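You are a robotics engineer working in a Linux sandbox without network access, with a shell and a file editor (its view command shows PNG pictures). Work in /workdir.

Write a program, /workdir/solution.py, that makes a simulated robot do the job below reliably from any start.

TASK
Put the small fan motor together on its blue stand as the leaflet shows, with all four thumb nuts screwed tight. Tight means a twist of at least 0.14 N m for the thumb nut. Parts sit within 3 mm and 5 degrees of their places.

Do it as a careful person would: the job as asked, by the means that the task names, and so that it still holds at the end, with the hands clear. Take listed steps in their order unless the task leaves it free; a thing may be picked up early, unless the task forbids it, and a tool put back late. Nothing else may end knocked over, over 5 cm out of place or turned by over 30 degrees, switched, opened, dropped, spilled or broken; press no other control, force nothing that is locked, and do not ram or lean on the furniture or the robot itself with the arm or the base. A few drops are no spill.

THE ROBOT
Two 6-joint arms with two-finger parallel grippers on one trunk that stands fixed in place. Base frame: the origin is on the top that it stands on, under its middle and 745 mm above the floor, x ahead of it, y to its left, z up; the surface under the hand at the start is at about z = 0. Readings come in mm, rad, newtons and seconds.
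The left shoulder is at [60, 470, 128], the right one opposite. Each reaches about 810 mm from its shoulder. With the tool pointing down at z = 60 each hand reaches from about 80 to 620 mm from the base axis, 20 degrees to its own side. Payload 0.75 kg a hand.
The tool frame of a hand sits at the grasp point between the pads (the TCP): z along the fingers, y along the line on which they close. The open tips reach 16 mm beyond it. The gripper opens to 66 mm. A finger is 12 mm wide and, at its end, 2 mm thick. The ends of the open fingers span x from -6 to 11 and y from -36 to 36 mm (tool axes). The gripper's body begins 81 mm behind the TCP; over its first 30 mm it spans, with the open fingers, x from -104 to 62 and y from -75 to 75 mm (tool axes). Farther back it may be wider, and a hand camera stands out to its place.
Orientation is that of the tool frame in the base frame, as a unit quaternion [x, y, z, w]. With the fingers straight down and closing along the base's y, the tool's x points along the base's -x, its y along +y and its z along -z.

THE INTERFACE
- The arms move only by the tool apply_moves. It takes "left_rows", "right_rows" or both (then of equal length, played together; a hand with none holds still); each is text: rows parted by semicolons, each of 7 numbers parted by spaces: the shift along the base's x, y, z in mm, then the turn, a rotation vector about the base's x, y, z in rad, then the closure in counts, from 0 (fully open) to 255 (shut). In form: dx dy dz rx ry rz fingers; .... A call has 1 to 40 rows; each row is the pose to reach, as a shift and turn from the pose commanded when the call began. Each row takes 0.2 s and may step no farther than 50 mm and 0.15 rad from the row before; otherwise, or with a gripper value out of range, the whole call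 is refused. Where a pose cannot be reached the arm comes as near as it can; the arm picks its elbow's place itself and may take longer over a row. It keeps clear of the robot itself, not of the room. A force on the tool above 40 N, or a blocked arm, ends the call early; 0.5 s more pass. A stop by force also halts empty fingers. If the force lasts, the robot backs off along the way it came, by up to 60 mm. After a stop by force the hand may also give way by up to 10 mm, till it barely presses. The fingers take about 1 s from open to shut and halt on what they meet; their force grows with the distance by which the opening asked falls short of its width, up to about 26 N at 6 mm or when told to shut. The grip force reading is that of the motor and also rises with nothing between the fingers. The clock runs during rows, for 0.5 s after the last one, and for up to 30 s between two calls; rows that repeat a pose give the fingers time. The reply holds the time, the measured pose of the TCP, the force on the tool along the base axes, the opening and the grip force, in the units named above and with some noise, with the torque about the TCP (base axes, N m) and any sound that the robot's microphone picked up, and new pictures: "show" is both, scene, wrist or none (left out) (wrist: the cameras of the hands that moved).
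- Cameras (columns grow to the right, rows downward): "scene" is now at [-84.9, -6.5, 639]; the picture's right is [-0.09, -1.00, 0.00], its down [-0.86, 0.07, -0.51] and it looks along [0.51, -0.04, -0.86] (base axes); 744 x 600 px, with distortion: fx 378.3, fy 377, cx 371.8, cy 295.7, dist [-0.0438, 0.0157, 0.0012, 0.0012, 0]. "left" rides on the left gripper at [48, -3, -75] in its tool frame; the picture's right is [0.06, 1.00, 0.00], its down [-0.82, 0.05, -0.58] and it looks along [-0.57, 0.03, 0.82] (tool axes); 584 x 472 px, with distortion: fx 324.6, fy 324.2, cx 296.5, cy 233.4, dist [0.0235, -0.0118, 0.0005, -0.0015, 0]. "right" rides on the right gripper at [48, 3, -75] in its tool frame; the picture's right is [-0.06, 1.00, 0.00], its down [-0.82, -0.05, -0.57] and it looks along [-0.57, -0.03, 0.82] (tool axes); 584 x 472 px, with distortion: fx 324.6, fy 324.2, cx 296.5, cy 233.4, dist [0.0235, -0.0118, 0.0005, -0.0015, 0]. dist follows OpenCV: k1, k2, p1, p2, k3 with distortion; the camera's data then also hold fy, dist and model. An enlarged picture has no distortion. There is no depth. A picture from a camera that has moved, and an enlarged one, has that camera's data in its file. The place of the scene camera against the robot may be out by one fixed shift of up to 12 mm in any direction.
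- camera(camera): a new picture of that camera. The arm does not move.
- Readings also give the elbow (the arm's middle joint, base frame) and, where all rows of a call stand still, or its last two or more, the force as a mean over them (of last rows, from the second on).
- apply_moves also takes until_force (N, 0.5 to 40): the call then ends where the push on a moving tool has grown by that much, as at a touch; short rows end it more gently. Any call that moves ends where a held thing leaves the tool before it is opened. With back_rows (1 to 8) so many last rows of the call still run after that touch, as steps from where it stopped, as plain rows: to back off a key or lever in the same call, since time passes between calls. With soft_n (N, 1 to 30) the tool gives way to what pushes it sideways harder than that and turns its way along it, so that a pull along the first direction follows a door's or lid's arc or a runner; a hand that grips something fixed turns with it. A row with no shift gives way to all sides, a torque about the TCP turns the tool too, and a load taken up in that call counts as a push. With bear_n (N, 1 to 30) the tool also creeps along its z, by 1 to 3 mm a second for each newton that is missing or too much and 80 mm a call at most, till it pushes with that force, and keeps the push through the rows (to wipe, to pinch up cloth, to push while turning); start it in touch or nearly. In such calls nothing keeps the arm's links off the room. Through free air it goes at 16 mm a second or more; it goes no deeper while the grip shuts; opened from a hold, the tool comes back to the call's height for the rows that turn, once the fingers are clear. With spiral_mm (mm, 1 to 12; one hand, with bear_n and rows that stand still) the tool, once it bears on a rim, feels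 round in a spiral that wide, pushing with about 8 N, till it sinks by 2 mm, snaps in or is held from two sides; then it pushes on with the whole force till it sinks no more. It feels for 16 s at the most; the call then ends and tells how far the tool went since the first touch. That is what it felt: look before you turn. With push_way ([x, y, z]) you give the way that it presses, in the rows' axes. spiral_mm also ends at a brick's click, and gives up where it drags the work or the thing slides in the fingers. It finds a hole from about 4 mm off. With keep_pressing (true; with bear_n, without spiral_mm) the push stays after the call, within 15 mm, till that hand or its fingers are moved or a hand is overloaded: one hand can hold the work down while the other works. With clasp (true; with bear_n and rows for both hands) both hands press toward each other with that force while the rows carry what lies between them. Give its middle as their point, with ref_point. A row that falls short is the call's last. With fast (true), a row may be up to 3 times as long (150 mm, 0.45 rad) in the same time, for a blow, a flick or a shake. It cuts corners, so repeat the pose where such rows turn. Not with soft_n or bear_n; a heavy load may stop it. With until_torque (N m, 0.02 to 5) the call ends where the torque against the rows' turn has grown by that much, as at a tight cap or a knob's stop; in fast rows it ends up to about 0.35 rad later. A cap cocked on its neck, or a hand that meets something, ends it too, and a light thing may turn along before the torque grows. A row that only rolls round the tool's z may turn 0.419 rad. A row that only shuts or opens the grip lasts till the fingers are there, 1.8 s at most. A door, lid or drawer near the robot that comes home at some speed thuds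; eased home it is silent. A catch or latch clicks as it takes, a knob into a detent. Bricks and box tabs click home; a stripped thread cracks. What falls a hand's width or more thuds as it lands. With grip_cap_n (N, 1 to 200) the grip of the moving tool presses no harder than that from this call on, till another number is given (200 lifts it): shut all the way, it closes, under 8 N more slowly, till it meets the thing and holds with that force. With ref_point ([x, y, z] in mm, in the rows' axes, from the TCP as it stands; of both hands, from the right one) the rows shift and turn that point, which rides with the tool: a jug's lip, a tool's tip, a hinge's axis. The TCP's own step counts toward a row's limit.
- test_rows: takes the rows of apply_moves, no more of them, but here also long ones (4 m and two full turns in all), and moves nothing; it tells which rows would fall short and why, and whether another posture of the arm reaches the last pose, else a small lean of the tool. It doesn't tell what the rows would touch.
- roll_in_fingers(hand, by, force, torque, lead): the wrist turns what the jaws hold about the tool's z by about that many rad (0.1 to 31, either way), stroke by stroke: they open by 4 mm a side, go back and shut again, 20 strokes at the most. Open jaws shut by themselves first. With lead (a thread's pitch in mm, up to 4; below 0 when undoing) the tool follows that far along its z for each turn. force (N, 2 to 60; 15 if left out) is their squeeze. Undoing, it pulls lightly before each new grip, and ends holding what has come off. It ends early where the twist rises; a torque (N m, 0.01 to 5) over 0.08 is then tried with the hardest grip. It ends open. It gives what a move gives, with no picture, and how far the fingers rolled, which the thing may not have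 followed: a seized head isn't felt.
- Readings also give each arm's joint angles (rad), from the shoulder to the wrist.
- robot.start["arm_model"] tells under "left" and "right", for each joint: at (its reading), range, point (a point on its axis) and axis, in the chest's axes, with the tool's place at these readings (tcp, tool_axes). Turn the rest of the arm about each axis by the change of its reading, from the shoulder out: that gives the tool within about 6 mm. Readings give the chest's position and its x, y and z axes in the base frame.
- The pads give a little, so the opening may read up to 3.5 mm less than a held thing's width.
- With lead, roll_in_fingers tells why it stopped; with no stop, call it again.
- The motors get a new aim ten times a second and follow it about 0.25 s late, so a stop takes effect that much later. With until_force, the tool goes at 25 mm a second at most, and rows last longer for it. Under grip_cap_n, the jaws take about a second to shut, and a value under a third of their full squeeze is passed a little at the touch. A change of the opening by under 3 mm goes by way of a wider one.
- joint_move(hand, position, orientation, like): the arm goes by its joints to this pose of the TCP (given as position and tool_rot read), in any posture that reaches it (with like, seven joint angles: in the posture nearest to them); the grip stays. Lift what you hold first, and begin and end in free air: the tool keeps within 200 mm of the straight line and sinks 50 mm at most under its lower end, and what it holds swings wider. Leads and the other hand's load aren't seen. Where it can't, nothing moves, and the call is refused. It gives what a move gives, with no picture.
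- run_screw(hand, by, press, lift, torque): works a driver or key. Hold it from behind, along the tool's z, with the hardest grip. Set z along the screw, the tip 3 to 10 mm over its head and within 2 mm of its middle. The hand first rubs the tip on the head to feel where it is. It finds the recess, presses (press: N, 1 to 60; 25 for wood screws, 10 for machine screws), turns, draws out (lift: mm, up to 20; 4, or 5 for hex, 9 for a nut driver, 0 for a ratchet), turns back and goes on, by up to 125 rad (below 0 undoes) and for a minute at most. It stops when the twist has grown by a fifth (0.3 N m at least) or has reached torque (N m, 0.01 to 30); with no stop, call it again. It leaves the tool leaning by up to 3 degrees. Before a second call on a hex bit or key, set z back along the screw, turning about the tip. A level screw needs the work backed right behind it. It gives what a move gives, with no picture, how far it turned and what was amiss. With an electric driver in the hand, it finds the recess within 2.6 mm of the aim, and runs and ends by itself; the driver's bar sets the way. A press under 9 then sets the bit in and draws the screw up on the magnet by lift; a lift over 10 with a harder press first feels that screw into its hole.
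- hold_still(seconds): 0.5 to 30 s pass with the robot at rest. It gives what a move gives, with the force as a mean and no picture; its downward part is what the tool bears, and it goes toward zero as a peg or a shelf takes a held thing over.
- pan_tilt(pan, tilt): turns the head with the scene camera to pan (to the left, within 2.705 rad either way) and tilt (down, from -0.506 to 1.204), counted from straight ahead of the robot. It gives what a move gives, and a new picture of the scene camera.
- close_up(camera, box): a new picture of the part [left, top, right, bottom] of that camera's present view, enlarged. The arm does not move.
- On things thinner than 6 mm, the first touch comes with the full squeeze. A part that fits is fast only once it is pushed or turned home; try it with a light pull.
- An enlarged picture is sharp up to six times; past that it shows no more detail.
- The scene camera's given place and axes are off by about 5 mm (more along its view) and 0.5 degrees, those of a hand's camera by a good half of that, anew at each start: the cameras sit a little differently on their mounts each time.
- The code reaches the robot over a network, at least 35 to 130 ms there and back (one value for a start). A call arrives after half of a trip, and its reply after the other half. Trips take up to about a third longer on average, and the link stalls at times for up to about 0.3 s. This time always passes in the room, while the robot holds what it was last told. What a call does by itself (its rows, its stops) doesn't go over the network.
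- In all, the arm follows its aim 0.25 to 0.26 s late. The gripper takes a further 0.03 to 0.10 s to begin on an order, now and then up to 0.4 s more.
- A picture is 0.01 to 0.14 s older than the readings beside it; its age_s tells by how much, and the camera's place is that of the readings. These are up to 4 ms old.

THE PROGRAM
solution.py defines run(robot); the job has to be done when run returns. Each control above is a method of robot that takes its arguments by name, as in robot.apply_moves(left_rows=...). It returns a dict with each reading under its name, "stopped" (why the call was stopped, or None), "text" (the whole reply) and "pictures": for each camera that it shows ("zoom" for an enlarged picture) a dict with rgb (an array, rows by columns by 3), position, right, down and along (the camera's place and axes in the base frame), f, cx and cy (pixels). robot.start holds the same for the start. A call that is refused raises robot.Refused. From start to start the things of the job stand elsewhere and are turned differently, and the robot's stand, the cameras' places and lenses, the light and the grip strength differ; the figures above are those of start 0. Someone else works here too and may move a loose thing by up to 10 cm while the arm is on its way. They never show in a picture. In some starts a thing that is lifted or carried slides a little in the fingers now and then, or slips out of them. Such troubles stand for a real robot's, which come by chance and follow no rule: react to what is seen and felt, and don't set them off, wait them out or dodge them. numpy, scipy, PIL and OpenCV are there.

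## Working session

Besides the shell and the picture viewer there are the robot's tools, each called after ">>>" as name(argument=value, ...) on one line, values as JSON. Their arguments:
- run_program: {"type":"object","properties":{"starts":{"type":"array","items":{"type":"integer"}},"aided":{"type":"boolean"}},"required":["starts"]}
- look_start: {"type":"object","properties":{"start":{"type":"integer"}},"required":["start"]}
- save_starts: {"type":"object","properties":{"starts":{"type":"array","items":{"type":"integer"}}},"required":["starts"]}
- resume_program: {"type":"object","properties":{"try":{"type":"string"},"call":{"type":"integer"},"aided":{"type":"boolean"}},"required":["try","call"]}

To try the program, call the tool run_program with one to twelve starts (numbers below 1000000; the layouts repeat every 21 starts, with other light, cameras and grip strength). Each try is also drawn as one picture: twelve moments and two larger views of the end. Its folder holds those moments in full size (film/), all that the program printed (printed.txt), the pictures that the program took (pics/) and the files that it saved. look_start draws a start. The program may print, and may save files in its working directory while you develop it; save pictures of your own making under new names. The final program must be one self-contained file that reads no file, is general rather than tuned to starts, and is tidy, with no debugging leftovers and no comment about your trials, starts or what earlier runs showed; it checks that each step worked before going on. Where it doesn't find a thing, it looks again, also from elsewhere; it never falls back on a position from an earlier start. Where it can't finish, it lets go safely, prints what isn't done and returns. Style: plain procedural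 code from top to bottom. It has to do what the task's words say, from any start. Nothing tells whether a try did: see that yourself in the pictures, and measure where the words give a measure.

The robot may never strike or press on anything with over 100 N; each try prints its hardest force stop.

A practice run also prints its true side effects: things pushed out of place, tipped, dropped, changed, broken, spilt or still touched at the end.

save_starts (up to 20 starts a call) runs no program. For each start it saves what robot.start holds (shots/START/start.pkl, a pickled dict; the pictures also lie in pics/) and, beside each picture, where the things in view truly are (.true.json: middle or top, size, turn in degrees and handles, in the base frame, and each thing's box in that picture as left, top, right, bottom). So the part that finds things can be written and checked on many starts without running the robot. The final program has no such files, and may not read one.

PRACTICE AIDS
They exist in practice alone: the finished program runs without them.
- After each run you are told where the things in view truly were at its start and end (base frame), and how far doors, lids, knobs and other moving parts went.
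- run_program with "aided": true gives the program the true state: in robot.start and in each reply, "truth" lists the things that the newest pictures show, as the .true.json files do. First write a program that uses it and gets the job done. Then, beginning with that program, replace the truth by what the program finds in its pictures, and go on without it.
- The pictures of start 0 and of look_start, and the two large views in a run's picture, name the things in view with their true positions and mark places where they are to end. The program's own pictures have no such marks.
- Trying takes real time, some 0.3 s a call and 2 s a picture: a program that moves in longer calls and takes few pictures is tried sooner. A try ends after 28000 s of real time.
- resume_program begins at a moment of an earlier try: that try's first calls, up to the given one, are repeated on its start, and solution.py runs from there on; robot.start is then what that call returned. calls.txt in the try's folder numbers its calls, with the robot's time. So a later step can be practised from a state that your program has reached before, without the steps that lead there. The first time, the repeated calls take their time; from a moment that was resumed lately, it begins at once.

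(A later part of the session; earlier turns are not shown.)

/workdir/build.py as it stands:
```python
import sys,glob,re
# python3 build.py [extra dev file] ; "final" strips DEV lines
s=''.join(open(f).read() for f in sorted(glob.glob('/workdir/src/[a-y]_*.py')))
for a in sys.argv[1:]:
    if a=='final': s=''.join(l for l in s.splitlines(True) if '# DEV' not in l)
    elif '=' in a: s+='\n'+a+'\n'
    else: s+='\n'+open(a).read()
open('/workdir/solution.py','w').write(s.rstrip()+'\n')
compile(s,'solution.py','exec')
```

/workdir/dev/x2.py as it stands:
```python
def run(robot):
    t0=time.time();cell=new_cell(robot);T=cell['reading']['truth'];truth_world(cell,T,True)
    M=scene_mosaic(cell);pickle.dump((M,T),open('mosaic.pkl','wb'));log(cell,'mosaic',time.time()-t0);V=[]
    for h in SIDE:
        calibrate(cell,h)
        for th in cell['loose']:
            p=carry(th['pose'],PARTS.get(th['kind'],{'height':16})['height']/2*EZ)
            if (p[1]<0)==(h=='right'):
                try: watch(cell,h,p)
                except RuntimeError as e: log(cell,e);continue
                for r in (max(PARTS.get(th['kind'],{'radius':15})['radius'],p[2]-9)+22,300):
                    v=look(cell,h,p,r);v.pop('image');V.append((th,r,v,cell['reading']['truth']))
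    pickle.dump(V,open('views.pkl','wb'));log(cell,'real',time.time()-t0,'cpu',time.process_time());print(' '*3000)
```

>>> run_program(starts=[1,7,8,9,12,16,18,19,2,15], aided=true)

```text
start 1: the program crashed; ended at 5 s after 3 calls; force stops 0; side effects: none; picture: runs/019_start1/film.png
truly, at the start (base frame, mm): bronze bush middle [514.0, 309.0, 7.0], turned 89.0 degrees; felt oil ring middle [349.0, 176.0, 14.0], turned -47.0 degrees; bronze bush middle [261.0, -80.0, 16.0], turned 45.0 degrees; felt oil ring middle [245.0, -16.0, 14.0], turned -10.0 degrees; copper wound stator middle [393.0, 401.0, 22.0], turned -170.0 degrees; rotor middle [193.0, 93.0, 59.0], turned -33.0 degrees; shaft spacer middle [257.0, 369.0, 14.0], turned 178.0 degrees; end bell middle [482.0, 401.0, 14.0], turned -101.0 degrees; round vented cover middle [243.0, -218.0, 22.0], turned 85.0 degrees; thumb nut middle [321.0, -200.0, 20.0], turned 5.0 degrees; thumb nut middle [423.0, -210.0, 20.0], turned -32.0 degrees; thumb nut middle [179.0, 164.0, 11.0], turned -145.0 degrees; thumb nut middle [379.0, -153.0, 20.0], turned -111.0 degrees; motor stand middle [353.0, 70.0, 68.0], turned -90.0 degrees; motor parts board middle [363.0, 70.0, 13.0], turned -90.0 degrees; motor leaflet middle [630.0, 193.0, 133.0], turned -90.0 degrees
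truly, at the end (base frame, mm): bronze bush middle [514.0, 309.0, 7.0], turned 89.0 degrees; felt oil ring middle [349.0, 176.0, 14.0], turned -47.0 degrees; bronze bush middle [261.0, -80.0, 16.0], turned 45.0 degrees; felt oil ring middle [245.0, -16.0, 14.0], turned -10.0 degrees; copper wound stator middle [393.0, 401.0, 22.0], turned -170.0 degrees; rotor middle [193.0, 93.0, 59.0], turned -33.0 degrees; shaft spacer middle [257.0, 369.0, 14.0], turned 178.0 degrees; end bell middle [482.0, 401.0, 14.0], turned -101.0 degrees; round vented cover middle [243.0, -218.0, 22.0], turned 85.0 degrees; thumb nut middle [321.0, -200.0, 20.0], turned 5.0 degrees; thumb nut middle [423.0, -210.0, 20.0], turned -32.0 degrees; thumb nut middle [179.0, 164.0, 11.0], turned -145.0 degrees; thumb nut middle [379.0, -153.0, 20.0], turned -111.0 degrees; yellow t-shirt middle [311.0, 608.0, 32.0], its own corners (two of the hem, then the upper outer ends) [[290.0, 665.0, 1.0], [337.0, 615.0, 1.0], [301.0, 502.0, 4.0], [275.0, 580.0, 1.0]], the middle of its top edge [278.0, 593.0, 59.0], 18% lying open
Traceback (most recent call last):
  File "solution.py", line 1116, in run
    t0=time.time();cell=new_cell(robot);T=cell['reading']['truth'];truth_world(cell,T,True)
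                                                                   ~~~~~~~~~~~^^^^^^^^^^^^^
  File "solution.py", line 1101, in truth_world
    S=[t for t in T if 'stand' in t['name']][0]['centre']
      ~~~~~~~~~~~~~~~~~~~~~~~~~~~~~~~~~~~~~~^^^
IndexError: list index out of range

start 7: the program crashed; ended at 4 s after 3 calls; force stops 0; side effects: none; picture: runs/019_start7/film.png
truly, at the start (base frame, mm): bronze bush middle [177.0, 214.0, 7.0], turned 26.0 degrees; felt oil ring middle [248.0, 140.0, 14.0], turned -74.0 degrees; bronze bush middle [386.0, 411.0, 7.0], turned 135.0 degrees; felt oil ring middle [180.0, 170.0, 5.0], turned 110.0 degrees; copper wound stator middle [549.0, 288.0, 17.0], turned 135.0 degrees; rotor middle [181.0, -83.0, 59.0], turned -174.0 degrees; shaft spacer middle [264.0, 39.0, 14.0], turned -37.0 degrees; end bell middle [396.0, 318.0, 14.0], turned 10.0 degrees; round vented cover middle [406.0, -243.0, 22.0], turned -22.0 degrees; thumb nut middle [216.0, -115.0, 9.0], turned 107.0 degrees; thumb nut middle [170.0, -231.0, 11.0], turned -26.0 degrees; thumb nut middle [246.0, -221.0, 20.0], turned 81.0 degrees; thumb nut middle [321.0, -265.0, 20.0], turned 104.0 degrees; motor stand middle [353.0, 20.0, 68.0], turned -90.0 degrees; motor parts board middle [363.0, 20.0, 13.0], turned -90.0 degrees; motor leaflet middle [616.0, 0.0, 133.0], turned -89.0 degrees
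truly, at the end (base frame, mm): bronze bush middle [177.0, 214.0, 7.0], turned 26.0 degrees; felt oil ring middle [248.0, 140.0, 14.0], turned -74.0 degrees; bronze bush middle [386.0, 411.0, 7.0], turned 135.0 degrees; felt oil ring middle [180.0, 170.0, 5.0], turned 110.0 degrees; copper wound stator middle [549.0, 288.0, 17.0], turned 135.0 degrees; rotor middle [181.0, -83.0, 59.0], turned -174.0 degrees; shaft spacer middle [264.0, 39.0, 14.0], turned -37.0 degrees; end bell middle [396.0, 318.0, 14.0], turned 10.0 degrees; round vented cover middle [406.0, -243.0, 22.0], turned -22.0 degrees; thumb nut middle [216.0, -115.0, 9.0], turned 107.0 degrees; thumb nut middle [170.0, -231.0, 11.0], turned -26.0 degrees; thumb nut middle [246.0, -221.0, 20.0], turned 81.0 degrees; thumb nut middle [321.0, -265.0, 20.0], turned 104.0 degrees; yellow t-shirt middle [311.0, 558.0, 32.0], its own corners (two of the hem, then the upper outer ends) [[290.0, 615.0, 1.0], [337.0, 565.0, 1.0], [301.0, 452.0, 4.0], [275.0, 530.0, 1.0]], the middle of its top edge [278.0, 543.0, 59.0], 18% lying open
Traceback (most recent call last):
  File "solution.py", line 1116, in run
    t0=time.time();cell=new_cell(robot);T=cell['reading']['truth'];truth_world(cell,T,True)
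                                                                   ~~~~~~~~~~~^^^^^^^^^^^^^
  File "solution.py", line 1101, in truth_world
    S=[t for t in T if 'stand' in t['name']][0]['centre']
      ~~~~~~~~~~~~~~~~~~~~~~~~~~~~~~~~~~~~~~^^^
IndexError: list index out of range

start 8: the program crashed; ended at 5 s after 3 calls; force stops 0; side effects: none; picture: runs/019_start8/film.png
truly, at the start (base frame, mm): bronze bush middle [176.0, 260.0, 7.0], turned 180.0 degrees; felt oil ring middle [432.0, 281.0, 14.0], turned 107.0 degrees; bronze bush middle [178.0, 153.0, 7.0], turned -42.0 degrees; felt oil ring middle [242.0, -21.0, 14.0], turned 35.0 degrees; copper wound stator middle [216.0, 89.0, 23.0], turned 113.0 degrees; rotor middle [469.0, 20.0, 68.0], turned 72.0 degrees; shaft spacer middle [550.0, 336.0, 5.0], turned -99.0 degrees; end bell middle [409.0, 416.0, 9.0], turned -167.0 degrees; round vented cover middle [259.0, -180.0, 22.0], turned 179.0 degrees; thumb nut middle [466.0, 128.0, 20.0], turned -126.0 degrees; thumb nut middle [316.0, 129.0, 20.0], turned -99.0 degrees; thumb nut middle [347.0, -94.0, 20.0], turned 39.0 degrees; thumb nut middle [149.0, 1.0, 11.0], turned 69.0 degrees; motor stand middle [353.0, 20.0, 68.0], turned -90.0 degrees; motor parts board middle [363.0, 20.0, 13.0], turned -90.0 degrees; yellow t-shirt middle [311.0, 558.0, 32.0], its own corners (two of the hem, then the upper outer ends) [[290.0, 615.0, 1.0], [337.0, 565.0, 1.0], [301.0, 452.0, 4.0], [275.0, 530.0, 1.0]], the middle of its top edge [278.0, 543.0, 59.0], 18% lying open
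truly, at the end (base frame, mm): bronze bush middle [176.0, 260.0, 7.0], turned 180.0 degrees; felt oil ring middle [432.0, 281.0, 14.0], turned 107.0 degrees; bronze bush middle [178.0, 153.0, 7.0], turned -42.0 degrees; felt oil ring middle [242.0, -21.0, 14.0], turned 35.0 degrees; copper wound stator middle [216.0, 89.0, 23.0], turned 113.0 degrees; rotor middle [469.0, 20.0, 68.0], turned 72.0 degrees; shaft spacer middle [550.0, 336.0, 5.0], turned -99.0 degrees; end bell middle [409.0, 416.0, 9.0], turned -167.0 degrees; round vented cover middle [259.0, -180.0, 22.0], turned 179.0 degrees; thumb nut middle [466.0, 128.0, 20.0], turned -126.0 degrees; thumb nut middle [316.0, 129.0, 20.0], turned -99.0 degrees; thumb nut middle [347.0, -94.0, 20.0], turned 39.0 degrees; thumb nut middle [149.0, 1.0, 11.0], turned 69.0 degrees; yellow t-shirt middle [311.0, 558.0, 32.0], its own corners (two of the hem, then the upper outer ends) [[290.0, 615.0, 1.0], [337.0, 565.0, 1.0], [301.0, 452.0, 4.0], [275.0, 530.0, 1.0]], the middle of its top edge [278.0, 543.0, 59.0], 18% lying open; green shorts middle [600.0, 515.0, 31.0], its own corners (two of the hem, then the upper outer ends) [[638.0, 484.0, 1.0], [675.0, 581.0, 2.0], [484.0, 580.0, 2.0], [559.0, 461.0, 2.0]], the middle of its top edge [500.0, 428.0, 1.0], 22% lying open
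Traceback (most recent call last):
  File "solution.py", line 1116, in run
    t0=time.time();cell=new_cell(robot);T=cell['reading']['truth'];truth_world(cell,T,True)
                                                                   ~~~~~~~~~~~^^^^^^^^^^^^^
  File "solution.py", line 1101, in truth_world
    S=[t for t in T if 'stand' in t['name']][0]['centre']
      ~~~~~~~~~~~~~~~~~~~~~~~~~~~~~~~~~~~~~~^^^
IndexError: list index out of range

start 9: the program crashed; ended at 5 s after 3 calls; force stops 0; side effects: none; picture: runs/019_start9/film.png
truly, at the start (base frame, mm): bronze bush middle [189.0, -109.0, 7.0], turned 70.0 degrees; felt oil ring middle [183.0, 217.0, 5.0], turned 48.0 degrees; bronze bush middle [352.0, -87.0, 16.0], turned -126.0 degrees; felt oil ring middle [224.0, 104.0, 11.0], turned -77.0 degrees; copper wound stator middle [464.0, 144.0, 26.0], turned 107.0 degrees; rotor middle [471.0, -254.0, 59.0], turned -94.0 degrees; shaft spacer middle [454.0, 303.0, 14.0], turned 78.0 degrees; end bell middle [254.0, 345.0, 18.0], turned -50.0 degrees; round vented cover middle [440.0, -137.0, 22.0], turned 96.0 degrees; thumb nut middle [484.0, -63.0, 20.0], turned -4.0 degrees; thumb nut middle [235.0, -9.0, 20.0], turned 167.0 degrees; thumb nut middle [127.0, -25.0, 11.0], turned -71.0 degrees; thumb nut middle [335.0, -261.0, 11.0], turned -70.0 degrees; motor stand middle [353.0, 70.0, 68.0], turned -90.0 degrees; motor parts board middle [363.0, 70.0, 13.0], turned -90.0 degrees; motor leaflet middle [622.0, 44.0, 133.0], turned -90.0 degrees
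truly, at the end (base frame, mm): bronze bush middle [189.0, -109.0, 7.0], turned 70.0 degrees; felt oil ring middle [183.0, 217.0, 5.0], turned 48.0 degrees; bronze bush middle [352.0, -87.0, 16.0], turned -126.0 degrees; felt oil ring middle [224.0, 104.0, 11.0], turned -77.0 degrees; copper wound stator middle [464.0, 144.0, 26.0], turned 107.0 degrees; rotor middle [471.0, -254.0, 59.0], turned -94.0 degrees; shaft spacer middle [454.0, 303.0, 14.0], turned 78.0 degrees; end bell middle [254.0, 345.0, 18.0], turned -50.0 degrees; round vented cover middle [440.0, -137.0, 22.0], turned 96.0 degrees; thumb nut middle [484.0, -63.0, 20.0], turned -4.0 degrees; thumb nut middle [235.0, -9.0, 20.0], turned 167.0 degrees; thumb nut middle [127.0, -25.0, 11.0], turned -71.0 degrees; thumb nut middle [335.0, -261.0, 11.0], turned -70.0 degrees; yellow t-shirt middle [311.0, 608.0, 32.0], its own corners (two of the hem, then the upper outer ends) [[290.0, 665.0, 1.0], [337.0, 615.0, 1.0], [301.0, 502.0, 4.0], [275.0, 580.0, 1.0]], the middle of its top edge [278.0, 593.0, 59.0], 18% lying open
Traceback (most recent call last):
  File "solution.py", line 1116, in run
    t0=time.time();cell=new_cell(robot);T=cell['reading']['truth'];truth_world(cell,T,True)
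                                                                   ~~~~~~~~~~~^^^^^^^^^^^^^
  File "solution.py", line 1101, in truth_world
    S=[t for t in T if 'stand' in t['name']][0]['centre']
      ~~~~~~~~~~~~~~~~~~~~~~~~~~~~~~~~~~~~~~^^^
IndexError: list index out of range

start 12: the program crashed; ended at 5 s after 3 calls; force stops 0; side effects: none; picture: runs/019_start12/film.png
truly, at the start (base frame, mm): bronze bush middle [249.0, 205.0, 16.0], turned -166.0 degrees; felt oil ring middle [181.0, -105.0, 5.0], turned -28.0 degrees; bronze bush middle [434.0, 88.0, 16.0], turned 180.0 degrees; felt oil ring middle [314.0, 237.0, 14.0], turned -32.0 degrees; copper wound stator middle [216.0, 142.0, 23.0], turned 94.0 degrees; rotor middle [239.0, 50.0, 68.0], turned -154.0 degrees; shaft spacer middle [472.0, 136.0, 14.0], turned 7.0 degrees; end bell middle [436.0, 354.0, 14.0], turned 88.0 degrees; round vented cover middle [430.0, -280.0, 21.0], turned -178.0 degrees; thumb nut middle [419.0, 152.0, 20.0], turned -92.0 degrees; thumb nut middle [139.0, -28.0, 11.0], turned 33.0 degrees; thumb nut middle [114.0, -90.0, 11.0], turned -116.0 degrees; thumb nut middle [471.0, -22.0, 20.0], turned 177.0 degrees; motor stand middle [353.0, 20.0, 68.0], turned -90.0 degrees; motor parts board middle [363.0, 20.0, 13.0], turned -90.0 degrees; motor leaflet middle [631.0, -26.0, 133.0], turned -90.0 degrees
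truly, at the end (base frame, mm): bronze bush middle [249.0, 205.0, 16.0], turned -166.0 degrees; felt oil ring middle [181.0, -105.0, 5.0], turned -28.0 degrees; bronze bush middle [434.0, 88.0, 16.0], turned 180.0 degrees; felt oil ring middle [314.0, 237.0, 14.0], turned -32.0 degrees; copper wound stator middle [216.0, 142.0, 23.0], turned 94.0 degrees; rotor middle [239.0, 50.0, 68.0], turned -154.0 degrees; shaft spacer middle [472.0, 136.0, 14.0], turned 7.0 degrees; end bell middle [436.0, 354.0, 14.0], turned 88.0 degrees; round vented cover middle [430.0, -280.0, 21.0], turned -178.0 degrees; thumb nut middle [419.0, 152.0, 20.0], turned -92.0 degrees; thumb nut middle [139.0, -28.0, 11.0], turned 33.0 degrees; thumb nut middle [114.0, -90.0, 11.0], turned -116.0 degrees; thumb nut middle [471.0, -22.0, 20.0], turned 177.0 degrees; yellow t-shirt middle [311.0, 558.0, 32.0], its own corners (two of the hem, then the upper outer ends) [[290.0, 615.0, 1.0], [337.0, 565.0, 1.0], [301.0, 452.0, 4.0], [275.0, 530.0, 1.0]], the middle of its top edge [278.0, 543.0, 59.0], 18% lying open; green shorts middle [600.0, 515.0, 31.0], its own corners (two of the hem, then the upper outer ends) [[638.0, 484.0, 1.0], [675.0, 581.0, 2.0], [484.0, 580.0, 2.0], [559.0, 461.0, 2.0]], the middle of its top edge [500.0, 428.0, 1.0], 22% lying open
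Traceback (most recent call last):
  File "solution.py", line 1116, in run
    t0=time.time();cell=new_cell(robot);T=cell['reading']['truth'];truth_world(cell,T,True)
                                                                   ~~~~~~~~~~~^^^^^^^^^^^^^
  File "solution.py", line 1101, in truth_world
    S=[t for t in T if 'stand' in t['name']][0]['centre']
      ~~~~~~~~~~~~~~~~~~~~~~~~~~~~~~~~~~~~~~^^^
IndexError: list index out of range

start 16: the program crashed; ended at 4 s after 3 calls; force stops 0; side effects: none; picture: runs/019_start16/film.png
truly, at the start (base frame, mm): bronze bush middle [263.0, 396.0, 7.0], turned -180.0 degrees; felt oil ring middle [329.0, 186.0, 14.0], turned -161.0 degrees; bronze bush middle [145.0, 111.0, 7.0], turned -67.0 degrees; felt oil ring middle [305.0, 351.0, 14.0], turned 52.0 degrees; copper wound stator middle [536.0, 352.0, 17.0], turned 39.0 degrees; rotor middle [403.0, 60.0, 68.0], turned -28.0 degrees; shaft spacer middle [326.0, 302.0, 14.0], turned -147.0 degrees; end bell middle [195.0, 303.0, 18.0], turned 65.0 degrees; round vented cover middle [319.0, -266.0, 18.0], turned 16.0 degrees; thumb nut middle [122.0, 147.0, 9.0], turned -39.0 degrees; thumb nut middle [425.0, -57.0, 20.0], turned 130.0 degrees; thumb nut middle [214.0, 74.0, 20.0], turned 19.0 degrees; thumb nut middle [224.0, -151.0, 20.0], turned 1.0 degrees; motor stand middle [303.0, 70.0, 68.0], turned -90.0 degrees; motor parts board middle [313.0, 70.0, 13.0], turned -90.0 degrees; yellow t-shirt middle [261.0, 608.0, 32.0], its own corners (two of the hem, then the upper outer ends) [[240.0, 665.0, 1.0], [287.0, 615.0, 1.0], [251.0, 502.0, 4.0], [225.0, 580.0, 1.0]], the middle of its top edge [228.0, 593.0, 59.0],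 18% lying open
truly, at the end (base frame, mm): bronze bush middle [263.0, 396.0, 7.0], turned -180.0 degrees; felt oil ring middle [329.0, 186.0, 14.0], turned -161.0 degrees; bronze bush middle [145.0, 111.0, 7.0], turned -67.0 degrees; felt oil ring middle [305.0, 351.0, 14.0], turned 52.0 degrees; copper wound stator middle [536.0, 352.0, 17.0], turned 39.0 degrees; rotor middle [403.0, 60.0, 68.0], turned -28.0 degrees; shaft spacer middle [326.0, 302.0, 14.0], turned -147.0 degrees; end bell middle [195.0, 303.0, 18.0], turned 65.0 degrees; round vented cover middle [319.0, -266.0, 18.0], turned 16.0 degrees; thumb nut middle [122.0, 147.0, 9.0], turned -39.0 degrees; thumb nut middle [425.0, -57.0, 20.0], turned 130.0 degrees; thumb nut middle [214.0, 74.0, 20.0], turned 19.0 degrees; thumb nut middle [224.0, -151.0, 20.0], turned 1.0 degrees; yellow t-shirt middle [261.0, 608.0, 32.0], its own corners (two of the hem, then the upper outer ends) [[240.0, 665.0, 1.0], [287.0, 615.0, 1.0], [251.0, 502.0, 4.0], [225.0, 580.0, 1.0]], the middle of its top edge [228.0, 593.0, 59.0], 18% lying open; green shorts middle [551.0, 564.0, 31.0], its own corners (two of the hem, then the upper outer ends) [[588.0, 533.0, 1.0], [625.0, 630.0, 2.0], [434.0, 630.0, 2.0], [509.0, 511.0, 2.0]], the middle of its top edge [450.0, 478.0, 1.0], 22% lying open
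Traceback (most recent call last):
  File "solution.py", line 1116, in run
    t0=time.time();cell=new_cell(robot);T=cell['reading']['truth'];truth_world(cell,T,True)
                                                                   ~~~~~~~~~~~^^^^^^^^^^^^^
  File "solution.py", line 1101, in truth_world
    S=[t for t in T if 'stand' in t['name']][0]['centre']
      ~~~~~~~~~~~~~~~~~~~~~~~~~~~~~~~~~~~~~~^^^
IndexError: list index out of range

start 18: the program crashed; ended at 5 s after 3 calls; force stops 0; side effects: none; picture: runs/019_start18/film.png
truly, at the start (base frame, mm): bronze bush middle [188.0, -233.0, 7.0], turned 47.0 degrees; felt oil ring middle [422.0, 337.0, 10.0], turned 107.0 degrees; bronze bush middle [389.0, 287.0, 16.0], turned 85.0 degrees; felt oil ring middle [591.0, 251.0, 5.0], turned -5.0 degrees; copper wound stator middle [201.0, 33.0, 18.0], turned -44.0 degrees; rotor middle [506.0, -271.0, 59.0], turned 54.0 degrees; shaft spacer middle [238.0, 292.0, 14.0], turned -117.0 degrees; end bell middle [267.0, 227.0, 18.0], turned -40.0 degrees; round vented cover middle [332.0, -162.0, 22.0], turned -130.0 degrees; thumb nut middle [400.0, -328.0, 11.0], turned 142.0 degrees; thumb nut middle [426.0, -76.0, 20.0], turned 95.0 degrees; thumb nut middle [394.0, 154.0, 20.0], turned 48.0 degrees; thumb nut middle [437.0, -148.0, 20.0], turned 178.0 degrees; motor stand middle [353.0, 20.0, 68.0], turned -90.0 degrees; motor parts board middle [363.0, 20.0, 13.0], turned -90.0 degrees; motor leaflet middle [622.0, 3.0, 133.0], turned -92.0 degrees
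truly, at the end (base frame, mm): bronze bush middle [188.0, -233.0, 7.0], turned 47.0 degrees; felt oil ring middle [422.0, 337.0, 10.0], turned 107.0 degrees; bronze bush middle [389.0, 287.0, 16.0], turned 85.0 degrees; felt oil ring middle [591.0, 251.0, 5.0], turned -5.0 degrees; copper wound stator middle [201.0, 33.0, 18.0], turned -44.0 degrees; rotor middle [506.0, -271.0, 59.0], turned 54.0 degrees; shaft spacer middle [238.0, 292.0, 14.0], turned -117.0 degrees; end bell middle [267.0, 227.0, 18.0], turned -40.0 degrees; round vented cover middle [332.0, -162.0, 22.0], turned -130.0 degrees; thumb nut middle [400.0, -328.0, 11.0], turned 142.0 degrees; thumb nut middle [426.0, -76.0, 20.0], turned 95.0 degrees; thumb nut middle [394.0, 154.0, 20.0], turned 48.0 degrees; thumb nut middle [437.0, -148.0, 20.0], turned 178.0 degrees; yellow t-shirt middle [311.0, 558.0, 32.0], its own corners (two of the hem, then the upper outer ends) [[290.0, 615.0, 1.0], [337.0, 565.0, 1.0], [301.0, 452.0, 4.0], [275.0, 530.0, 1.0]], the middle of its top edge [278.0, 543.0, 59.0], 18% lying open; green shorts middle [600.0, 515.0, 31.0], its own corners (two of the hem, then the upper outer ends) [[638.0, 484.0, 1.0], [675.0, 581.0, 2.0], [484.0, 580.0, 2.0], [559.0, 461.0, 2.0]], the middle of its top edge [500.0, 428.0, 1.0], 22% lying open
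Traceback (most recent call last):
  File "solution.py", line 1116, in run
    t0=time.time();cell=new_cell(robot);T=cell['reading']['truth'];truth_world(cell,T,True)
                                                                   ~~~~~~~~~~~^^^^^^^^^^^^^
  File "solution.py", line 1101, in truth_world
    S=[t for t in T if 'stand' in t['name']][0]['centre']
      ~~~~~~~~~~~~~~~~~~~~~~~~~~~~~~~~~~~~~~^^^
IndexError: list index out of range

start 19: the program crashed; ended at 5 s after 3 calls; force stops 0; side effects: none; picture: runs/019_start19/film.png
truly, at the start (base frame, mm): bronze bush middle [434.0, 236.0, 16.0], turned -167.0 degrees; felt oil ring middle [356.0, 245.0, 14.0], turned -114.0 degrees; bronze bush middle [368.0, -28.0, 16.0], turned 175.0 degrees; felt oil ring middle [237.0, 386.0, 10.0], turned 29.0 degrees; copper wound stator middle [546.0, 346.0, 17.0], turned 99.0 degrees; rotor middle [431.0, -129.0, 68.0], turned 75.0 degrees; shaft spacer middle [220.0, 189.0, 8.0], turned 125.0 degrees; end bell middle [260.0, 286.0, 18.0], turned -127.0 degrees; round vented cover middle [396.0, -257.0, 18.0], turned -108.0 degrees; thumb nut middle [544.0, -232.0, 11.0], turned -24.0 degrees; thumb nut middle [195.0, 30.0, 11.0], turned -136.0 degrees; thumb nut middle [269.0, -218.0, 20.0], turned -57.0 degrees; thumb nut middle [244.0, 96.0, 20.0], turned -27.0 degrees; motor stand middle [353.0, 70.0, 68.0], turned -90.0 degrees; motor parts board middle [363.0, 70.0, 13.0], turned -90.0 degrees; motor leaflet middle [611.0, 76.0, 133.0], turned -90.0 degrees
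truly, at the end (base frame, mm): bronze bush middle [434.0, 236.0, 16.0], turned -167.0 degrees; felt oil ring middle [356.0, 245.0, 14.0], turned -114.0 degrees; bronze bush middle [368.0, -28.0, 16.0], turned 175.0 degrees; felt oil ring middle [237.0, 386.0, 10.0], turned 29.0 degrees; copper wound stator middle [546.0, 346.0, 17.0], turned 99.0 degrees; rotor middle [431.0, -129.0, 68.0], turned 75.0 degrees; shaft spacer middle [220.0, 189.0, 8.0], turned 125.0 degrees; end bell middle [260.0, 286.0, 18.0], turned -127.0 degrees; round vented cover middle [396.0, -257.0, 18.0], turned -108.0 degrees; thumb nut middle [544.0, -232.0, 11.0], turned -24.0 degrees; thumb nut middle [195.0, 30.0, 11.0], turned -136.0 degrees; thumb nut middle [269.0, -218.0, 20.0], turned -57.0 degrees; thumb nut middle [244.0, 96.0, 20.0], turned -27.0 degrees; yellow t-shirt middle [311.0, 608.0, 32.0], its own corners (two of the hem, then the upper outer ends) [[290.0, 665.0, 1.0], [337.0, 615.0, 1.0], [301.0, 502.0, 4.0], [275.0, 580.0, 1.0]], the middle of its top edge [278.0, 593.0, 59.0], 18% lying open
Traceback (most recent call last):
  File "solution.py", line 1116, in run
    t0=time.time();cell=new_cell(robot);T=cell['reading']['truth'];truth_world(cell,T,True)
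                                                                   ~~~~~~~~~~~^^^^^^^^^^^^^
  File "solution.py", line 1101, in truth_world
    S=[t for t in T if 'stand' in t['name']][0]['centre']
      ~~~~~~~~~~~~~~~~~~~~~~~~~~~~~~~~~~~~~~^^^
IndexError: list index out of range

start 2: the program crashed; ended at 5 s after 3 calls; force stops 0; side effects: none; picture: runs/019_start2/film.png
truly, at the start (base frame, mm): bronze bush middle [471.0, -70.0, 16.0], turned -131.0 degrees; felt oil ring middle [401.0, 188.0, 14.0], turned 92.0 degrees; bronze bush middle [442.0, -150.0, 16.0], turned 85.0 degrees; felt oil ring middle [333.0, -84.0, 14.0], turned 41.0 degrees; copper wound stator middle [154.0, 331.0, 17.0], turned -179.0 degrees; rotor middle [188.0, -15.0, 59.0], turned -79.0 degrees; shaft spacer middle [481.0, 29.0, 14.0], turned -13.0 degrees; end bell middle [209.0, 203.0, 14.0], turned -5.0 degrees; round vented cover middle [433.0, -287.0, 20.0], turned -80.0 degrees; thumb nut middle [446.0, 24.0, 20.0], turned 136.0 degrees; thumb nut middle [269.0, -17.0, 20.0], turned 54.0 degrees; thumb nut middle [410.0, -120.0, 20.0], turned 1.0 degrees; thumb nut middle [139.0, 37.0, 11.0], turned -141.0 degrees; motor stand middle [353.0, 20.0, 68.0], turned -90.0 degrees; motor parts board middle [363.0, 20.0, 13.0], turned -90.0 degrees; motor leaflet middle [627.0, 38.0, 133.0], turned -91.0 degrees
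truly, at the end (base frame, mm): bronze bush middle [471.0, -70.0, 16.0], turned -131.0 degrees; felt oil ring middle [401.0, 188.0, 14.0], turned 92.0 degrees; bronze bush middle [442.0, -150.0, 16.0], turned 85.0 degrees; felt oil ring middle [333.0, -84.0, 14.0], turned 41.0 degrees; copper wound stator middle [154.0, 331.0, 17.0], turned -179.0 degrees; rotor middle [188.0, -15.0, 59.0], turned -79.0 degrees; shaft spacer middle [481.0, 29.0, 14.0], turned -13.0 degrees; end bell middle [209.0, 203.0, 14.0], turned -5.0 degrees; round vented cover middle [433.0, -287.0, 20.0], turned -80.0 degrees; thumb nut middle [446.0, 24.0, 20.0], turned 136.0 degrees; thumb nut middle [269.0, -17.0, 20.0], turned 54.0 degrees; thumb nut middle [410.0, -120.0, 20.0], turned 1.0 degrees; thumb nut middle [139.0, 37.0, 11.0], turned -141.0 degrees; yellow t-shirt middle [311.0, 558.0, 32.0], its own corners (two of the hem, then the upper outer ends) [[290.0, 615.0, 1.0], [337.0, 565.0, 1.0], [301.0, 452.0, 4.0], [275.0, 530.0, 1.0]], the middle of its top edge [278.0, 543.0, 59.0], 18% lying open
Traceback (most recent call last):
  File "solution.py", line 1116, in run
    t0=time.time();cell=new_cell(robot);T=cell['reading']['truth'];truth_world(cell,T,True)
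                                                                   ~~~~~~~~~~~^^^^^^^^^^^^^
  File "solution.py", line 1101, in truth_world
    S=[t for t in T if 'stand' in t['name']][0]['centre']
      ~~~~~~~~~~~~~~~~~~~~~~~~~~~~~~~~~~~~~~^^^
IndexError: list index out of range

start 15: the program crashed; ended at 4 s after 3 calls; force stops 0; side effects: none; picture: runs/019_start15/film.png
truly, at the start (base frame, mm): bronze bush middle [144.0, 236.0, 7.0], turned 153.0 degrees; felt oil ring middle [312.0, 169.0, 14.0], turned -16.0 degrees; bronze bush middle [193.0, 107.0, 16.0], turned 175.0 degrees; felt oil ring middle [413.0, 278.0, 14.0], turned 177.0 degrees; copper wound stator middle [225.0, 200.0, 26.0], turned -101.0 degrees; rotor middle [141.0, -150.0, 59.0], turned -3.0 degrees; shaft spacer middle [203.0, 427.0, 5.0], turned -132.0 degrees; end bell middle [381.0, 371.0, 18.0], turned -25.0 degrees; round vented cover middle [303.0, -153.0, 22.0], turned -86.0 degrees; thumb nut middle [266.0, -237.0, 20.0], turned 159.0 degrees; thumb nut middle [212.0, 42.0, 20.0], turned -113.0 degrees; thumb nut middle [95.0, -30.0, 11.0], turned -11.0 degrees; thumb nut middle [280.0, -57.0, 20.0], turned -173.0 degrees; motor stand middle [303.0, 70.0, 68.0], turned -90.0 degrees; motor leaflet middle [572.0, 151.0, 133.0], turned -89.0 degrees; motor parts board middle [313.0, 70.0, 13.0], turned -90.0 degrees
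truly, at the end (base frame, mm): bronze bush middle [144.0, 236.0, 7.0], turned 153.0 degrees; felt oil ring middle [312.0, 169.0, 14.0], turned -16.0 degrees; bronze bush middle [193.0, 107.0, 16.0], turned 175.0 degrees; felt oil ring middle [413.0, 278.0, 14.0], turned 177.0 degrees; copper wound stator middle [225.0, 200.0, 26.0], turned -101.0 degrees; rotor middle [141.0, -150.0, 59.0], turned -3.0 degrees; shaft spacer middle [203.0, 427.0, 5.0], turned -132.0 degrees; end bell middle [381.0, 371.0, 18.0], turned -25.0 degrees; round vented cover middle [303.0, -153.0, 22.0], turned -86.0 degrees; thumb nut middle [266.0, -237.0, 20.0], turned 159.0 degrees; thumb nut middle [212.0, 42.0, 20.0], turned -113.0 degrees; thumb nut middle [95.0, -30.0, 11.0], turned -11.0 degrees; thumb nut middle [280.0, -57.0, 20.0], turned -173.0 degrees; yellow t-shirt middle [261.0, 608.0, 32.0], its own corners (two of the hem, then the upper outer ends) [[240.0, 665.0, 1.0], [287.0, 615.0, 1.0], [251.0, 502.0, 4.0], [225.0, 580.0, 1.0]], the middle of its top edge [228.0, 593.0, 59.0], 18% lying open; green shorts middle [551.0, 564.0, 31.0], its own corners (two of the hem, then the upper outer ends) [[588.0, 533.0, 1.0], [625.0, 630.0, 2.0], [434.0, 630.0, 2.0], [509.0, 511.0, 2.0]], the middle of its top edge [450.0, 478.0, 1.0], 22% lying open
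Traceback (most recent call last):
  File "solution.py", line 1116, in run
    t0=time.time();cell=new_cell(robot);T=cell['reading']['truth'];truth_world(cell,T,True)
                                                                   ~~~~~~~~~~~^^^^^^^^^^^^^
  File "solution.py", line 1101, in truth_world
    S=[t for t in T if 'stand' in t['name']][0]['centre']
      ~~~~~~~~~~~~~~~~~~~~~~~~~~~~~~~~~~~~~~^^^
IndexError: list index out of range
```

```bash
cd /workdir; sed -i "s/T=cell\['reading'\]\['truth'\];truth_world/T=robot.start['truth'];truth_world/" dev/x2.py && python3 build.py dev/z.py dev/x2.py; rm -rf runs/019*
```

```text
(no output)
```

>>> run_program(starts=[1], aided=true)

```text
start 1: the program ran to its end; ended at 88 s after 77 calls; force stops 0; side effects: none; picture: runs/020_start1/film.png
truly, at the start (base frame, mm): bronze bush middle [514.0, 309.0, 7.0], turned 89.0 degrees; felt oil ring middle [349.0, 176.0, 14.0], turned -47.0 degrees; bronze bush middle [261.0, -80.0, 16.0], turned 45.0 degrees; felt oil ring middle [245.0, -16.0, 14.0], turned -10.0 degrees; copper wound stator middle [393.0, 401.0, 22.0], turned -170.0 degrees; rotor middle [193.0, 93.0, 59.0], turned -33.0 degrees; shaft spacer middle [257.0, 369.0, 14.0], turned 178.0 degrees; end bell middle [482.0, 401.0, 14.0], turned -101.0 degrees; round vented cover middle [243.0, -218.0, 22.0], turned 85.0 degrees; thumb nut middle [321.0, -200.0, 20.0], turned 5.0 degrees; thumb nut middle [423.0, -210.0, 20.0], turned -32.0 degrees; thumb nut middle [179.0, 164.0, 11.0], turned -145.0 degrees; thumb nut middle [379.0, -153.0, 20.0], turned -111.0 degrees; motor stand middle [353.0, 70.0, 68.0], turned -90.0 degrees; motor parts board middle [363.0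, 70.0, 13.0], turned -90.0 degrees; motor leaflet middle [630.0, 193.0, 133.0], turned -90.0 degrees
truly, at the end (base frame, mm): bronze bush middle [514.0, 309.0, 7.0], turned 89.0 degrees; felt oil ring middle [349.0, 176.0, 14.0], turned -47.0 degrees; bronze bush middle [261.0, -80.0, 16.0], turned 45.0 degrees; felt oil ring middle [245.0, -16.0, 14.0], turned -10.0 degrees; copper wound stator middle [393.0, 401.0, 22.0], turned -170.0 degrees; rotor middle [193.0, 93.0, 59.0], turned -33.0 degrees; shaft spacer middle [257.0, 369.0, 14.0], turned 178.0 degrees; end bell middle [482.0, 401.0, 14.0], turned -101.0 degrees; round vented cover middle [243.0, -218.0, 22.0], turned 85.0 degrees; thumb nut middle [321.0, -200.0, 20.0], turned 5.0 degrees; thumb nut middle [423.0, -210.0, 20.0], turned -32.0 degrees; thumb nut middle [179.0, 164.0, 11.0], turned -145.0 degrees; thumb nut middle [379.0, -153.0, 20.0], turned -111.0 degrees; motor stand middle [353.0, 70.0, 68.0], turned -90.0 degrees; motor parts board middle [363.0, 70.0, 13.0], turned -90.0 degrees; yellow t-shirt middle [311.0, 608.0, 32.0], its own corners (two of the hem, then the upper outer ends) [[290.0, 665.0, 1.0], [337.0, 615.0, 1.0], [301.0, 502.0, 4.0], [275.0, 580.0, 1.0]], the middle of its top edge [278.0, 593.0, 59.0], 18% lying open
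```

```bash
cd /workdir; cut -c1-120 runs/020_start1/printed.txt | head -40; python3 - <<'E'
import pickle,cv2
M,T=pickle.load(open('/workdir/runs/020_start1/mosaic.pkl','rb'));print(M['rgb'].shape)
cv2.imwrite('/workdir/view/m.jpg',cv2.resize(M['rgb'][:,:,::-1],None,fx=.6,fy=.6,interpolation=cv2.INTER_AREA))
E
```

```text
   5.0 mosaic 18.531713247299194
   5.0 travel left to [296.5 155.9 194.4] room 59 z 194
  10.9 stand left 0.82 [-2.8  5.4 -6.6] [ 3.1 -1.  -6. ]
  10.9 travel left to [372.4 153.2 143.7] room 44 z 144
  15.1 stand left 0.83 [ 0.3 -0.7  1.8] [-0.3 -0.3  0. ]
  15.1 travel left to [269.3  87.  143.7] room 28 z 141
  21.1 stand left 0.81 [ 0.1  0.5 -0.7] [-0.   0.1  0. ]
  21.1 travel left to [320.7 122.9 184.7] room 27 z 143
  24.9 stand left 0.82 [ 0.   0.1 -0. ] [0.1 0.1 0. ]
  24.9 travel left to [477.5 327.5  98.8] room 35 z 99
  28.4 travel left to [324.3 208.6 105.8] room 49 z 95
  31.1 travel left to [354.4 414.3 113.8] room 59 z 106
  34.1 travel left to [184.4 133.  150.8] room 36 z 112
  38.0 travel left to [223.3 392.1 105.8] room 34 z 106
  41.6 travel left to [442.8 412.7 105.8] room 59 z 105
  44.7 travel left to [169.2 203.7 102.8] room 59 z 103
  48.9 travel left to [250. 430. 300.] room 59 z 102
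  53.2 travel right to [305.9 -23.6 198. ] room 59 z 198
  57.7 stand right 0.83 [2.6 6.4 3.4] [ 0.2 -2.1 -0.9]
  57.7 travel right to [269.3  43.2 147. ] room 43 z 147
  61.5 stand right 0.82 [-1.6  0.6 -0.5] [0.2 0.3 0.1]
  61.5 travel right to [382.2 -12.9 147. ] room 25 z 146
  67.4 stand right 0.84 [-0.1 -0.3 -0.6] [-0.  -0.2 -0.1]
  67.4 travel right to [325.7  13.  188.7] room 35 z 145
  71.2 stand right 0.77 [ 0.1  0.  -0.1] [-0.  0.  0.]
  71.2 travel right to [412.1 -88.1 112.8] room 32 z 113
  74.2 travel right to [ 244.6 -118.7  111.8] room 59 z 112
  77.0 travel right to [232.1 -56.  109.8] room 59 z 110
  79.0 travel right to [ 221.  -253.8  117.8] room 59 z 109
  81.9 travel right to [ 294.2 -232.3  115.8] room 59 z 116
  83.9 travel right to [ 390.8 -237.   115.8] room 59 z 115
  86.0 travel right to [ 351.5 -184.8  115.8] room 59 z 116
  87.9 real 105.17555546760559 cpu 7.316433982
                                                                                                                        
(1331, 3123, 3)
```

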